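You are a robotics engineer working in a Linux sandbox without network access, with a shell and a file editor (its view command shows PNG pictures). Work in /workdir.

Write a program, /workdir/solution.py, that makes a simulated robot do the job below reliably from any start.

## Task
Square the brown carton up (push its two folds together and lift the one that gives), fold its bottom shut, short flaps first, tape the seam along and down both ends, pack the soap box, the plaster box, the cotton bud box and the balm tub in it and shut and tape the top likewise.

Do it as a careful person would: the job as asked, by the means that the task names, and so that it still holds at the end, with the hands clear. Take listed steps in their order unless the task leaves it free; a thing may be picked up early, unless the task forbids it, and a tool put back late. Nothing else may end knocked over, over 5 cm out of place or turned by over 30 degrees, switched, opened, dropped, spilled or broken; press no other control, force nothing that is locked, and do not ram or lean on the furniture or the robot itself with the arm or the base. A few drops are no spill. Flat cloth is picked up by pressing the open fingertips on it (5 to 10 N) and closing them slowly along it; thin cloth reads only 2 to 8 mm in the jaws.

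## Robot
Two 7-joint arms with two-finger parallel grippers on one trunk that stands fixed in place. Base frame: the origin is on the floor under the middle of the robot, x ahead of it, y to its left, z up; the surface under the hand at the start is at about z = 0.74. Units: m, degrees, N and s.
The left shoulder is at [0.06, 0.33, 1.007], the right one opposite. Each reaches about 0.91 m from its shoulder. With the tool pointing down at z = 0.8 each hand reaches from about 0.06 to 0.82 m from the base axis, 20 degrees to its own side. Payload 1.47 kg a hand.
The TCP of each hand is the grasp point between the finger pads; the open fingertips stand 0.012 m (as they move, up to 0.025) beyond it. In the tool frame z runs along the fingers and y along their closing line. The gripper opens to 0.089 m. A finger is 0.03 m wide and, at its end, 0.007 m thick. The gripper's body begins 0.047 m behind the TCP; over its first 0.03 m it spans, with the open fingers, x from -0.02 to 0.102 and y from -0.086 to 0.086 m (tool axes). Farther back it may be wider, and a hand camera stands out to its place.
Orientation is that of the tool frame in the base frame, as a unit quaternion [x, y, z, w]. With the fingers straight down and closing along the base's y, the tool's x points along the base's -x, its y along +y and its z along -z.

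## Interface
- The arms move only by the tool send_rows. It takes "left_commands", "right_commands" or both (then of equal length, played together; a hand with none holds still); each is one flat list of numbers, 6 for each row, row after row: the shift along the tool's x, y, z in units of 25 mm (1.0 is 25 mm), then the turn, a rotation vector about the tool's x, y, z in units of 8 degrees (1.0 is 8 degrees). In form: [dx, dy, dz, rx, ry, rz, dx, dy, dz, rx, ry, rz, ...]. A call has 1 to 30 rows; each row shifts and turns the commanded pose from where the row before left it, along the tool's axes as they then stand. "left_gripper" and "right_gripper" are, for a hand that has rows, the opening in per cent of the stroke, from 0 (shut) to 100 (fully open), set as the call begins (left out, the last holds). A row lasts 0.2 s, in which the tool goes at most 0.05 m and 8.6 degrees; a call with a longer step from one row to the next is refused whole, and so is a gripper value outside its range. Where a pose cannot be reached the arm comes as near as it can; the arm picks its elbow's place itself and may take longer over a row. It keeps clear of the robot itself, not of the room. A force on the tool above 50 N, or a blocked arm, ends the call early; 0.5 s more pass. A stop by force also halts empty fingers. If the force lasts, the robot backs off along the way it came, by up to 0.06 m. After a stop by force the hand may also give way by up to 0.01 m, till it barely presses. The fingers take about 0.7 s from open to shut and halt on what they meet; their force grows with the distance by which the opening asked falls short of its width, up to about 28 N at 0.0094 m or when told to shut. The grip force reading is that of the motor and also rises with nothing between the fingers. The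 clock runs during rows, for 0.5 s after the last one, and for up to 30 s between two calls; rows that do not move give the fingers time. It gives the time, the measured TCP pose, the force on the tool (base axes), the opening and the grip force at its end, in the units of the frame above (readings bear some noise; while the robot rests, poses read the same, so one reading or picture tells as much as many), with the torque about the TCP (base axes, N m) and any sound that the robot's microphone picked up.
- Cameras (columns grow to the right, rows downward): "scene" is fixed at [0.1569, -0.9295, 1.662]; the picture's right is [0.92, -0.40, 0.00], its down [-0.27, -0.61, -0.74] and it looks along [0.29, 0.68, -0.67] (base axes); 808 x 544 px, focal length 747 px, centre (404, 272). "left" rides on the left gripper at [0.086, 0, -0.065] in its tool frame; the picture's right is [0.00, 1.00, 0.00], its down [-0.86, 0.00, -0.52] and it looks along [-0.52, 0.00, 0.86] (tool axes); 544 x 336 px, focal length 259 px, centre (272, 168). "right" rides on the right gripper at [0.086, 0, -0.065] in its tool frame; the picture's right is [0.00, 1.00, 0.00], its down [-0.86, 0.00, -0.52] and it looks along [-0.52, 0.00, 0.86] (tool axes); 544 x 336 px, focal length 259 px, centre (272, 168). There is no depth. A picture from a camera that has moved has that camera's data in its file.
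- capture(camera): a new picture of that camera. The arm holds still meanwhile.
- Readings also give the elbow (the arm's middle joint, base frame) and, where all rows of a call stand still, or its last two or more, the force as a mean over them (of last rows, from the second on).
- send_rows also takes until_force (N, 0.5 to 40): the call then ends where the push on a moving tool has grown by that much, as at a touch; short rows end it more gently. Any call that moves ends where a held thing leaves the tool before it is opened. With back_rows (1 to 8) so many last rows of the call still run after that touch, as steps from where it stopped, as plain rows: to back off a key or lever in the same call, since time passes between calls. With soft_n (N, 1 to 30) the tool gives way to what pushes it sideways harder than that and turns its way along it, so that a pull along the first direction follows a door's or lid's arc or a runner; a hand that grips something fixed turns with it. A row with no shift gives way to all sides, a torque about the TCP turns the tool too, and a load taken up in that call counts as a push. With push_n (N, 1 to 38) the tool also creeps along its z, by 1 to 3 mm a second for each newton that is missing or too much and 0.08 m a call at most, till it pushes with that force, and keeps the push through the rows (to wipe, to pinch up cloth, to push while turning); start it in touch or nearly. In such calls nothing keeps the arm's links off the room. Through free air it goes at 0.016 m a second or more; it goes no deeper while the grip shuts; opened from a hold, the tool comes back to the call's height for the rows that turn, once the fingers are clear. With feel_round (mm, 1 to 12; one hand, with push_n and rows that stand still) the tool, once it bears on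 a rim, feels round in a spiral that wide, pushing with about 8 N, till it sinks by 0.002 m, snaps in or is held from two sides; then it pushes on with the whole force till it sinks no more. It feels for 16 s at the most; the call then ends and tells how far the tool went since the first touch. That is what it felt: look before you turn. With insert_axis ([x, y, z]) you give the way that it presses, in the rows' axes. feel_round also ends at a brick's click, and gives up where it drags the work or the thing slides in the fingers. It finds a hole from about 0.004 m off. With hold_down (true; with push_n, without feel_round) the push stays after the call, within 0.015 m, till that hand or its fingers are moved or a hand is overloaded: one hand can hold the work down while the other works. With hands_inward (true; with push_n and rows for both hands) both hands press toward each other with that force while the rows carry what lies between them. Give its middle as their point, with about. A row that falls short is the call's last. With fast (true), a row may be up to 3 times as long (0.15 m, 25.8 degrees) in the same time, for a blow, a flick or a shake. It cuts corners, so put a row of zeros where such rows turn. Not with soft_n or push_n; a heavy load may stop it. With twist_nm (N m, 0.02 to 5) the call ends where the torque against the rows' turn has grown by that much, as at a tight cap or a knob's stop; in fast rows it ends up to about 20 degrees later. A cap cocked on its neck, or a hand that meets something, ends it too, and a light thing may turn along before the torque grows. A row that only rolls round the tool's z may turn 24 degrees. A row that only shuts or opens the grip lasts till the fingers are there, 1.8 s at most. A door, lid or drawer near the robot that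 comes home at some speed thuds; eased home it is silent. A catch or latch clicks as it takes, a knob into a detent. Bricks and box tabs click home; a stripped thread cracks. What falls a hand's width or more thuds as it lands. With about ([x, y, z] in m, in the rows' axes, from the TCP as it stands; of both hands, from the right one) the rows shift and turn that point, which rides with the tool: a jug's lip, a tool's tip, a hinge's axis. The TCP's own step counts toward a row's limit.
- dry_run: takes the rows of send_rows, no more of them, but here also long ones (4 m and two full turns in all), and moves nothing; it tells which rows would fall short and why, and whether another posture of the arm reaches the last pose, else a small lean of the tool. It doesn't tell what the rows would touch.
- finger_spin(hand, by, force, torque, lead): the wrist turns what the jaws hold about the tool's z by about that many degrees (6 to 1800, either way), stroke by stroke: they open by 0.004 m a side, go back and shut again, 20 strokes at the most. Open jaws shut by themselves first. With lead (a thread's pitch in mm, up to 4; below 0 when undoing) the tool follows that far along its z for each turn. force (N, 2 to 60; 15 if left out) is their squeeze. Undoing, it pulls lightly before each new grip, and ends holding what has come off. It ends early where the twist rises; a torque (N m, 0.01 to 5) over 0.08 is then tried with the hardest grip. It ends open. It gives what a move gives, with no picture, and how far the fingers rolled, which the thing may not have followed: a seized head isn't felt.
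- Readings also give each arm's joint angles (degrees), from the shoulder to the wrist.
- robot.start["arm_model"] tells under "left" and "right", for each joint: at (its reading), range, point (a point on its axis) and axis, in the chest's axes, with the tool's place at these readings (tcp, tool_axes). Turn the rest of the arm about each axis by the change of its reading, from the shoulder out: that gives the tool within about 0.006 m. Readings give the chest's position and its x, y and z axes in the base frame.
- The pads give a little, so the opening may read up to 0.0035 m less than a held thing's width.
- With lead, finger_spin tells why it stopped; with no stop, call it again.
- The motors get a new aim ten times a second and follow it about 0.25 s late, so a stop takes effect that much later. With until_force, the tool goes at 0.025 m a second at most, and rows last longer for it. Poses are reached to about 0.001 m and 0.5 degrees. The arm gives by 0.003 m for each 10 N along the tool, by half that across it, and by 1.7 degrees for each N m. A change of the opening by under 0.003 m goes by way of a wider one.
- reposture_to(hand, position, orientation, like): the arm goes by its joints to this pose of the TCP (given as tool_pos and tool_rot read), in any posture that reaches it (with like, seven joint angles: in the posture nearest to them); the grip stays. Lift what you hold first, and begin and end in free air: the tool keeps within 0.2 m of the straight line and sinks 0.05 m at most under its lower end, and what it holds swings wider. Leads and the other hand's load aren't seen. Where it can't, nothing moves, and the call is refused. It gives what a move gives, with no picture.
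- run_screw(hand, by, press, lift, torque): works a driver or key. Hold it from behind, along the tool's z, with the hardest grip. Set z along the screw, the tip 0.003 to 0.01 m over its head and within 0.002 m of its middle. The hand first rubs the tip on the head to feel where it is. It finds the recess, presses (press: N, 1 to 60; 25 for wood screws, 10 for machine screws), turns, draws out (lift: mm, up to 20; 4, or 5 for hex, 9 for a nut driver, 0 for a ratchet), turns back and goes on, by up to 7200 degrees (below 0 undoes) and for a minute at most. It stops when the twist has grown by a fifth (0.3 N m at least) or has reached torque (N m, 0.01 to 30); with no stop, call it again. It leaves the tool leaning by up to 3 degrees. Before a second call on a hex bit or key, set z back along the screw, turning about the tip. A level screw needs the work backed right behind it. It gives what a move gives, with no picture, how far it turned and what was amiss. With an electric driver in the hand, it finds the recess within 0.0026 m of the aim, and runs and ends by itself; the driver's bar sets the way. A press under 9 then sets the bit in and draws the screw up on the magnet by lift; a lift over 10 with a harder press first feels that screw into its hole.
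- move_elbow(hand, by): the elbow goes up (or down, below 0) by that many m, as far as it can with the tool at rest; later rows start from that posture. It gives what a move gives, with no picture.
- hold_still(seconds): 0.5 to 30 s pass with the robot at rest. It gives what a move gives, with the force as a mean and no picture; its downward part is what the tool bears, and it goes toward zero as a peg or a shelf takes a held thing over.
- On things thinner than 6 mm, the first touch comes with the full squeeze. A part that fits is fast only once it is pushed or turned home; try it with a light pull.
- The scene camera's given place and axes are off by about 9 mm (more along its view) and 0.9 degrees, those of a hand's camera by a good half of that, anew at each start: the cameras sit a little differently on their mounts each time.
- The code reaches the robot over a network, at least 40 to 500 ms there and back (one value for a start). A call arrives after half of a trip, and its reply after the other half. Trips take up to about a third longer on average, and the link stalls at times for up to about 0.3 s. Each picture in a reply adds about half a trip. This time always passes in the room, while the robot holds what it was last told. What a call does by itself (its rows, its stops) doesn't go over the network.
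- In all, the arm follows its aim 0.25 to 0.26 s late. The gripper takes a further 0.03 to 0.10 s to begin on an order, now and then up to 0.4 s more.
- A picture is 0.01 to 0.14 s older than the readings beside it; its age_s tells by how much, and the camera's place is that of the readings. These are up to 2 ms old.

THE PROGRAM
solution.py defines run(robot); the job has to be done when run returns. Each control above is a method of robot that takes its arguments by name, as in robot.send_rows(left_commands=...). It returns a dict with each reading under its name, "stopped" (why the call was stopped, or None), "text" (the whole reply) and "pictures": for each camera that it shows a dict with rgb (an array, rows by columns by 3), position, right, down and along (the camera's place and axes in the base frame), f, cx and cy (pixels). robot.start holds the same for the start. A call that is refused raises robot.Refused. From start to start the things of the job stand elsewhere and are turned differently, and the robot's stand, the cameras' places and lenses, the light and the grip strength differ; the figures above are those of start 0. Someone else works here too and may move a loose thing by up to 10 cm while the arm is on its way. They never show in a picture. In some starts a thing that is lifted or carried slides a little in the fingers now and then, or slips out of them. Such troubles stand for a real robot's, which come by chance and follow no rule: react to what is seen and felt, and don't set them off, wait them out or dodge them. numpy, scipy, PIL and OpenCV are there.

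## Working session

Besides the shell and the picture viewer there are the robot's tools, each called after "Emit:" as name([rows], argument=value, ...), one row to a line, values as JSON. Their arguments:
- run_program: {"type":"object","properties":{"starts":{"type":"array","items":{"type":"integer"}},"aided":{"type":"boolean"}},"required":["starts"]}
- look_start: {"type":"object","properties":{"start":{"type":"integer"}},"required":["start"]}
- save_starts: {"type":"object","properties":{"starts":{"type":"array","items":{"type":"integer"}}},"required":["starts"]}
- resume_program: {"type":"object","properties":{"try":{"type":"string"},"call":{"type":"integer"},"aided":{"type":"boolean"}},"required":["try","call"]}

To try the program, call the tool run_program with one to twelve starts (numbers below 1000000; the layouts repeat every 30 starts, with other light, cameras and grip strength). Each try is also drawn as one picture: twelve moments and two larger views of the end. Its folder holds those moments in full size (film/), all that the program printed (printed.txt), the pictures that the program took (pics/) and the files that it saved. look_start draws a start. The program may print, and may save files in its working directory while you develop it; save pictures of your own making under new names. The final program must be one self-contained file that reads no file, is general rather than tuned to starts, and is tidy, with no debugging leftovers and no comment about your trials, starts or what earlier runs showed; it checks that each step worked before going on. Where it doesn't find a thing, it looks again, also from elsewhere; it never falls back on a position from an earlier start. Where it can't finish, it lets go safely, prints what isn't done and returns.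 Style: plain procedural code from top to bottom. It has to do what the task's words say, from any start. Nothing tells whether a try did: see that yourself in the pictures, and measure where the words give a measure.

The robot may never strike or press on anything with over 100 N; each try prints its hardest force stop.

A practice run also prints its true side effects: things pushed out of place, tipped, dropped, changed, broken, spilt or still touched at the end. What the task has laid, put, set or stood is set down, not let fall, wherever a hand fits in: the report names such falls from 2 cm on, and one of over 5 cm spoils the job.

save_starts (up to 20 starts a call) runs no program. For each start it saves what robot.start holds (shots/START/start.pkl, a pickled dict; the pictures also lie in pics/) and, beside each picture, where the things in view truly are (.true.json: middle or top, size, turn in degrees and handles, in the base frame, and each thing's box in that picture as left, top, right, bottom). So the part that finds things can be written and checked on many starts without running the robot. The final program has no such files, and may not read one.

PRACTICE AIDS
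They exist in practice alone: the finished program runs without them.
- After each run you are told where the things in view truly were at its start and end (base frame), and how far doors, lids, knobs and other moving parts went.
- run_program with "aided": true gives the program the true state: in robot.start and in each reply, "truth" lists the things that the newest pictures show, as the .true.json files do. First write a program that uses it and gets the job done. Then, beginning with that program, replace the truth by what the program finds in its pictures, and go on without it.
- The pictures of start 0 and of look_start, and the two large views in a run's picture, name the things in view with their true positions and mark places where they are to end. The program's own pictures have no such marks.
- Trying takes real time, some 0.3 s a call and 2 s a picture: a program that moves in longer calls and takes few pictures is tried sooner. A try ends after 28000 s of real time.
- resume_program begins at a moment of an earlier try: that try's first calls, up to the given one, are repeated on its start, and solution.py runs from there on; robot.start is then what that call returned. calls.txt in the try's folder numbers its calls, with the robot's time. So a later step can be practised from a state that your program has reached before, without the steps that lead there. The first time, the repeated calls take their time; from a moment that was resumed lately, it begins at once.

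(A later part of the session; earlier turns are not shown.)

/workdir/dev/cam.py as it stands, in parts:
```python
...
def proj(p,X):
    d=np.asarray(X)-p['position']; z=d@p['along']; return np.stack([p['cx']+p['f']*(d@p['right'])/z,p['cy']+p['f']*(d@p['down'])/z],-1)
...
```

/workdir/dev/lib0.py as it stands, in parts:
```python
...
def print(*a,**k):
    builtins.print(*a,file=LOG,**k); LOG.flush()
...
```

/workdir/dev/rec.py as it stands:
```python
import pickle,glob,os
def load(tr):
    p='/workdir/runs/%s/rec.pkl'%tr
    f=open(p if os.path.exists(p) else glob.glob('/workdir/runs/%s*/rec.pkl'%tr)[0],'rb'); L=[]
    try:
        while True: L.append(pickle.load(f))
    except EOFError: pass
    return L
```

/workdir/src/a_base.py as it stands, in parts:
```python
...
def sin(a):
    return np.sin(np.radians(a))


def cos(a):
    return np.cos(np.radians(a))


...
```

```bash
cd /workdir; cat > dev/data.py <<'E'
import sys,glob; sys.path.insert(0,'/workdir/dev')
from rec import load
import numpy as np
def looks(tr):
    """every hand-camera capture of a run: (call, hand, picture, truth, readings, caller names, kept state)"""
    L=load(tr); now=L[0]; out=[]
    for i,e in enumerate(L[1:],1):
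        if isinstance(e[2],tuple): continue
        if e[0]!='capture': now=e[2]; continue
        h=e[1]['camera']
        if h!='scene': out.append(dict(i=i,hand=h,pic=e[2]['pictures'][h],truth={t['name']:t for t in e[2].get('truth',[])},now=now,fn=[f[0] for f in e[3]],keep=e[4]))
    return L[0],out
RUNS=[d.split('/')[-1] for d in sorted(glob.glob('/workdir/runs/04[679]*')) if 'start5'!=d.split('_')[-1]]
E
python - <<'E'
import sys; sys.path.insert(0,'dev')
from data import *; from cam import proj
import cv2
def white(rgb):
    p=rgb[::4,::4].reshape(-1,3).astype(float); p=p[p.max(1)<250]; m=p.min(1); return np.median(p[m>=np.percentile(m,75)],0)
def ch(c,w): c=np.log(np.maximum(c,1)/w); return np.array([c[0]-c[1],c[1]-c[2],c.mean()])
print([ (k,v) for k,v in looks('049_start31')[1][0]['pic'].items() if k!='rgb'][3:])
A={}
for tr in RUNS:
    st,K=looks(tr); line=tr[4:]
    for h in ('left','right'):
        W=np.array([white(k['pic']['rgb']) for k in K if k['hand']==h]); C=np.array([ch(w,np.ones(3)) for w in W])
        line+='  %s w%s sd%s I%.0f-%.0f'%(h[0],np.round(np.median(C[:,:2],0),2),np.round(C[:,:2].std(0),3),W.mean(1).min(),W.mean(1).max())
    if tr.startswith('049'): print(line)
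    for k in K:
        p={a:np.array(b) for a,b in k['pic'].items()}; w=white(p['rgb'])
        def add(n,X):
            if (np.array(X)-p['position'])@p['along']<.05: return
            u,v=proj(p,X)
            if 5<u<539 and 5<v<225: A.setdefault(n,[]).append(ch(np.median(p['rgb'][int(v)-1:int(v)+2,int(u)-1:int(u)+2].reshape(-1,3),0),w))
        for n,t in k['truth'].items():
            a=np.radians(t.get('yaw',0)); R=np.array([[np.cos(a),-np.sin(a),0],[np.sin(a),np.cos(a),0],[0,0,1]]); c=np.array(t['centre'])
            if n in('soap box','plaster box','cotton bud box') and c[1]>.12: add(n,c+R@[.015,.02,.014])
            if n=='balm tub' and c[1]>.12: add(n,c+R@[.0225,0,.016])
            if n=='red tape gun' and t['tilt']<5: add('handle',c+R@[-.08,-.019,.015]); add('hub',c+R@[.0345,.03,.026]); add('roll',c+R@[.0345,.054,.026]); add('roll side',c+R@[-.02,.015,.005])
            if n.startswith('brown carton') and n.endswith('wall'): add('wall '+('flat' if c[2]<.76 else 'top' if c[2]>.89 else 'side'),c+[.03,.02,0] if c[2]<.76 or c[2]>.89 else c+[.045*('left' in n or 'right' in n),0,0])
            if n=='goods board': add('tray',c)
for n,v in A.items(): v=np.array(v); print('%-15s'%n,len(v),*[np.round(np.percentile(v[:,j],[5,25,50,75,95]),2) for j in range(3)])
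E
```

```text
[('along', array([-0.0032, -0.002 , -1.    ])), ('f', 259.4), ('cx', 272.0), ('cy', 168.0), ('age_s', 0.023)]Traceback (most recent call last):
  File "<stdin>", line 22, in <module>
KeyError: 'centre'
```

```bash
cd /workdir && wc -l src/*.py dev/*.py
```

```text
   266 src/a_base.py
    42 src/b_truth.py
   443 src/c_steps.py
    15 dev/cam.py
    31 dev/clr.py
    13 dev/data.py
    62 dev/e1.py
    89 dev/e10.py
   100 dev/e11.py
   126 dev/e12.py
    34 dev/e2.py
    50 dev/e3.py
    13 dev/e4.py
    24 dev/e5.py
    23 dev/e6.py
    55 dev/e7.py
    44 dev/e8.py
    68 dev/e9.py
    14 dev/ends.py
    83 dev/fake.py
    35 dev/fitik.py
   167 dev/kin.py
    11 dev/lay.py
   170 dev/lib0.py
    12 dev/mont.py
    84 dev/p1.py
    75 dev/p2.py
    34 dev/proxy.py
    69 dev/proxy2.py
     8 dev/rec.py
  2260 total
```

```bash
cd /workdir && cat src/a_base.py src/b_truth.py
```

```text
"""Square a flat carton, shut and tape its bottom, pack four goods in it, shut and tape its top.

Lengths are in metres and angles in degrees. A pose is (position, 3 x 3 axes) of a TCP. A carton's
own level axes are u (along its length, to the left) and v (across it, away from the robot).
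"""
import re

import cv2
import numpy as np
from scipy.optimize import least_squares
from scipy.spatial.transform import Rotation

X, Y, Z = np.eye(3)
HANDS = ("left", "right")
SIDES = {"left": 1, "right": -1}
TABLE = 0.74

# The gripper, in tool axes.
STROKE = 0.089
TIP = 0.0243
CAMERA_AT = np.array([0.086, 0.0, -0.065])
CAMERA_AXES = np.array([[0, -0.8565, -0.5163], [1, 0, 0], [0, -0.5163, 0.8565]])
# Wrist joint angles that pick an arm's posture.
CAMERA_FAR, CAMERA_OUT, CAMERA_UP, FROM_NEAR = (0, 70, 0), (20, 60, 90), (75, 55, -145), (-70, 20, 90)

# The carton: half its outer length, width and shut height, and the height of its middle by stance.
HALF_L, HALF_W, HALF_H, FLAP = 0.113, 0.0785, 0.0525, 0.075
MIDDLE = {"lying": 0.0785, "bottom up": 0.126, "upright": 0.0525}

# The tape gun, in its own axes: x from handle to nose, z up as it lies.
ROLLER, ROLLER_R = np.array([0.1415, -0.0505, 0.0]), 0.012
GUN_NOSE = np.array([0.152, -0.019, -0.029])
GUN_GRIP = np.array([-0.095, -0.019, -0.006])
GUN_MASS_AT = np.array([0.035, 0.0, 0.0])

# The goods: width, length and height.
GOODS = {"soap box": (0.052, 0.082, 0.030), "plaster box": (0.050, 0.075, 0.026),
         "cotton bud box": (0.050, 0.085, 0.034), "balm tub": (0.052, 0.052, 0.033)}
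TRAY_TOP = TABLE + 0.006

S = {}


class Trouble(Exception):
    """A step did not go as it should."""


# ---------------------------------------------------------------- geometry

def sin(a):
    return np.sin(np.radians(a))


def cos(a):
    return np.cos(np.radians(a))


def norm(v):
    return float(np.linalg.norm(v))


def unit(v):
    return np.asarray(v, float) / norm(v)


def turn(axis, angle):
    x, y, z = unit(axis)
    k = np.array([[0, -z, y], [z, 0, -x], [-y, x, 0]])
    return np.eye(3) + sin(angle) * k + (1 - cos(angle)) * k @ k


def rotvec(axes):
    return Rotation.from_matrix(axes).as_rotvec()


def tool_axes(z, x):
    z = unit(z)
    x = unit(x - z * (x @ z))
    return np.column_stack([x, np.cross(z, x), z])


def tip_length(width):
    return float(np.interp(width, [0, 0.0127, 0.036, 0.0623, STROKE], [TIP, 0.0251, 0.0246, 0.0208, 0.0123]))


def place(point, axes, offset):
    """The pose that brings a point of the tool (offset) to a point in the room."""
    return point - axes @ np.asarray(offset, float), axes


def shifted(pose, by):
    return pose[0] + by, pose[1]


def camera_pose(target, along, distance, down):
    """The pose from which a hand's camera looks at the target, with its picture's down as given."""
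    view = tool_axes(along, down)
    camera = np.column_stack([-view[:, 1], view[:, 0], view[:, 2]])
    return place(target - view[:, 2] * distance, Rotation.from_matrix(camera @ CAMERA_AXES.T).as_matrix(), CAMERA_AT)


# ---------------------------------------------------------------- arm model

def forward(hand, joints):
    """The TCP's position and axes, the Jacobian and the elbow at these joint angles."""
    model, chest = S["robot"].start["arm_model"][hand], np.array(S["robot"].start["chest position"])
    axes, shift, points, hinges = np.eye(3), np.zeros(3), [], []
    for axis, point, rest, angle in zip(model["axis"], model["point"], model["at"], joints):
        point = chest + point
        points.append(axes @ point + shift)
        hinges.append(axes @ unit(axis))
        step = turn(axis, angle - rest)
        shift, axes = shift + axes @ (point - step @ point), axes @ step
    tcp, hinges = axes @ (chest + model["tcp"]) + shift, np.array(hinges)
    jacobian = np.vstack([np.cross(hinges, tcp - points).T, 0.3 * hinges.T])
    return tcp, Rotation.from_matrix(axes @ np.array(model["tool_axes"]).T).as_matrix(), jacobian, points[3]


def solve(hand, pose, joints):
    limits = np.array(S["robot"].start["arm_model"][hand]["range"])
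    for _ in range(80):
        tcp, axes, jacobian, _ = forward(hand, joints)
        error = np.r_[pose[0] - tcp, 0.3 * rotvec(pose[1] @ axes.T)]
        if norm(error) < 2e-4:
            return joints
        step = jacobian.T @ np.linalg.solve(jacobian @ jacobian.T + 1e-4 * np.eye(6), error)
        joints = np.clip(joints + np.degrees(step * min(1, 0.3 / np.abs(step).max())), limits[:, 0] + 3, limits[:, 1] - 3)
    raise Trouble("a pose is out of the %s arm's reach" % hand)


def posture(hand, pose, wrist):
    """Joint angles for a pose, with the wrist near the given angles and the elbow high."""
    limits = np.array(S["robot"].start["arm_model"][hand]["range"])

    def cost(q):
        return 0.02 * (((2 * q - limits.sum(1)) / (limits[:, 1] - limits[:, 0])) ** 8).sum() - forward(hand, q)[3][2]

    joints = solve(hand, pose, np.array([25, 15, 0, 120, *wrist], float))
    for _ in range(60):
        free = np.linalg.svd(forward(hand, joints)[2])[2][-1]
        slope = cost(joints + free) - cost(joints - free)
        if abs(slope) < 2e-5:
            break
        joints = solve(hand, pose, joints - free * np.clip(slope * 4000, -6, 6))
    return joints


# ---------------------------------------------------------------- moving

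def reading(hand, name):
    return np.array(S["now"][hand + "_" + name], float)


def measured(hand):
    return reading(hand, "tool_pos"), Rotation.from_quat(reading(hand, "tool_rot")).as_matrix()


def between(a, b, count):
    spin = rotvec(a[1].T @ b[1])
    return [(a[0] + (b[0] - a[0]) * k, a[1] @ Rotation.from_rotvec(spin * k).as_matrix())
            for k in np.linspace(0, 1, count + 1)[1:]]


def commands(start, path):
    rows = []
    for a, b in zip([start] + path, path):
        rows += [*(a[1].T @ (b[0] - a[0]) / 0.025), *(np.degrees(rotvec(a[1].T @ b[1])) / 8)]
    return [float(x) for x in rows]


def note(reply):
    S["now"] = reply
    for line in re.findall(r"heard:(.*)", reply["text"]):
        S["heard"] += re.findall(r"[a-z]+", line)


def play(paths, widths=None, **options):
    """Run the hands along their lists of poses. Returns False where a touch ended the move."""
    count = len(next(iter(paths.values())))
    while count:
        call = dict(options)
        before = {hand: measured(hand) for hand in HANDS}
        for hand, path in paths.items():
            call[hand + "_commands"] = commands(S[hand], path[:30])
            S[hand] = path[:30][-1]
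            if widths and hand in widths:
                call[hand + "_gripper"] = float(np.clip(100 * widths[hand] / STROKE, 0, 100))
        note(S["robot"].send_rows(**call))
        stopped, short = S["now"]["stopped"], "out of reach" in S["now"]["text"]
        if stopped or short:
            for hand in HANDS:
                if hand in paths:
                    S[hand] = measured(hand)
                elif stopped and "measured one" in stopped:
                    # A stop also takes the push off a hand that stands still.
                    note(S["robot"].send_rows(**{hand + "_commands": commands(before[hand], between(before[hand], S[hand], 2))}))
        for hand, least in list(S["holding"].items()):
            if reading(hand, "width") < least:
                del S["holding"][hand]
                raise Trouble("a thing slipped out of the %s hand" % hand)
        if short:
            raise Trouble("a pose is out of reach")
        if stopped and "as was asked" in stopped:
            return False
        if stopped and "left the tool" not in stopped:
            raise Trouble("the arm met something")
        if stopped:
            # Fingers that merely lift off a surface stop the call too: go on from where the hands are.
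            row = int(re.search(r"row (\d+)", stopped).group(1)) - 1
            paths = {hand: between(S[hand], path[min(row, count - 1)], 3) + path[row + 1:] for hand, path in paths.items()}
        else:
            paths = {hand: path[30:] for hand, path in paths.items()}
        count = len(next(iter(paths.values())))
    return True


def go(targets, step=0.04, spin=8.0, rows=1, widths=None, **options):
    """Move the hands straight to their poses, by at most step and spin a row."""
    for hand, (position, axes) in targets.items():
        rows = max(rows, norm(position - S[hand][0]) / step, np.degrees(norm(rotvec(S[hand][1].T @ axes))) / spin)
    return play({hand: between(S[hand], pose, int(np.ceil(rows))) for hand, pose in targets.items()}, widths, **options)


def sweep(poses_at, values, widths=None, **options):
    """Move through poses_at(value), one row for each value."""
    stations = [poses_at(value) for value in values]
    return play({hand: [poses[hand] for poses in stations] for hand in stations[0]}, widths, **options)


def span(a, b, step):
    return np.linspace(a, b, int(abs(b - a) / step) + 2)[1:]


def shift(hand, by, **options):
    return go({hand: shifted(S[hand], by)}, **options)


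def grip(hand, width):
    go({hand: S[hand]}, rows=4, widths={hand: width})


def wait(seconds):
    note(S["robot"].hold_still(seconds=seconds))


def swing(hand, pose, wrist):
    """Take an empty hand through free air to a pose, in the posture that the wrist angles pick."""
    start, goal = reading(hand, "joint angles"), posture(hand, pose, wrist)
    for k in np.linspace(0, 1, int(np.abs(goal - start).max() / 70) + 2)[1:]:
        joints = start + (goal - start) * k
        position, axes = pose if k == 1 else forward(hand, joints)[:2]
        note(S["robot"].reposture_to(hand=hand, position=position.tolist(), like=joints.tolist(),
                                     orientation=Rotation.from_matrix(axes).as_quat().tolist()))
        if S["now"]["stopped"]:
            S[hand] = measured(hand)
            raise Trouble("the arm met something")
        S[hand] = (position, axes)


def rise(hands=HANDS, height=1.0):
    """Lift the hands straight up to a height where they clear all things on the table."""
    low = {hand: shifted(S[hand], Z * (height - S[hand][0][2])) for hand in hands if S[hand][0][2] < height - 0.005}
    if low:
        go(low, step=0.03)


# ---- practice only: the seeing layer from the truth
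def photos(hands):
    T={}
    for h in hands:
        r=S['robot'].capture(camera=h)
        for t in r.get('truth',[]): T[t['name']]=t
    return T
def true_box(T):
    out=[]; A=np.array
    for n in ('back','right','left'):
        t=T.get('brown carton %s wall'%n)
        if not t: continue
        ax=unit(t['axis']); d=A(t['centre'])-t['pivot']; d=unit(d-ax*(d@ax)); W=180-t['now'] if n=='back' else t['now']
        if n=='back': u=d; w=turn(ax,W)@-u; c=A(t['centre'])-0.0765*w
        else:
            w=d if n=='right' else -d; u=-turn(ax,-W)@w; c=A(t['centre'])+(0.1115*u if n=='right' else -0.1115*u)
        out.append((c,u,w,-ax))
    if not out: return None
    c,u,w,a=np.mean(out,0); u=unit(u*[1,1,0]); u*=np.sign(u[1])
    st='lying' if abs(a[2])<.5 else 'upright' if a[2]>0 else 'bottom up'
    e='top' if st=='upright' else 'bottom'; f=lambda n:T.get('brown carton %s %s flap'%(n,e),{}).get('now',np.nan)
    return dict(mid=c,u=u,v=np.cross(u,Z),angle=W,stance=st,short=(f('left'),f('right')),long=(f('front'),f('back')))
def see_carton(hands):
    b=true_box(photos(hands))
    if b is None: b=true_box(photos(['scene']))
    S['box']=b; return b
def see_flat_carton(): return see_carton(HANDS)
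def see_gun(guess=None):
    g=photos(['right']).get('red tape gun')
    if not g and guess is None: g=photos(['scene']).get('red tape gun')
    if not g: return guess or (S['work']+[.1,-.3,.029],np.eye(3))
    return np.array(g['centre']),turn(Z,g['yaw'])
def see_held_gun():
    g=photos(['right'])['red tape gun']; p,R=measured('right'); c=R.T@(np.array(g['centre'])-p); h=R.T@(np.array(g['handles'][0])-p); d=c-h
    tau=np.degrees(np.arctan2(d[2],d[0])); G=np.column_stack([[cos(tau),0,sin(tau)],[0,-1,0],[sin(tau),0,-cos(tau)]])
    S['held']=(h-G@[-.094,-.019,0],G)
def see_good(name,guess=None):
    g=photos(['left']).get(name) or photos(['scene'])[name]; c=np.array(g['centre'])
    return c,(turn(Z,g['yaw'])@Y if name!='balm tub' else guess[1] if guess else X)
def see_packed(name): photos(['left'])
```

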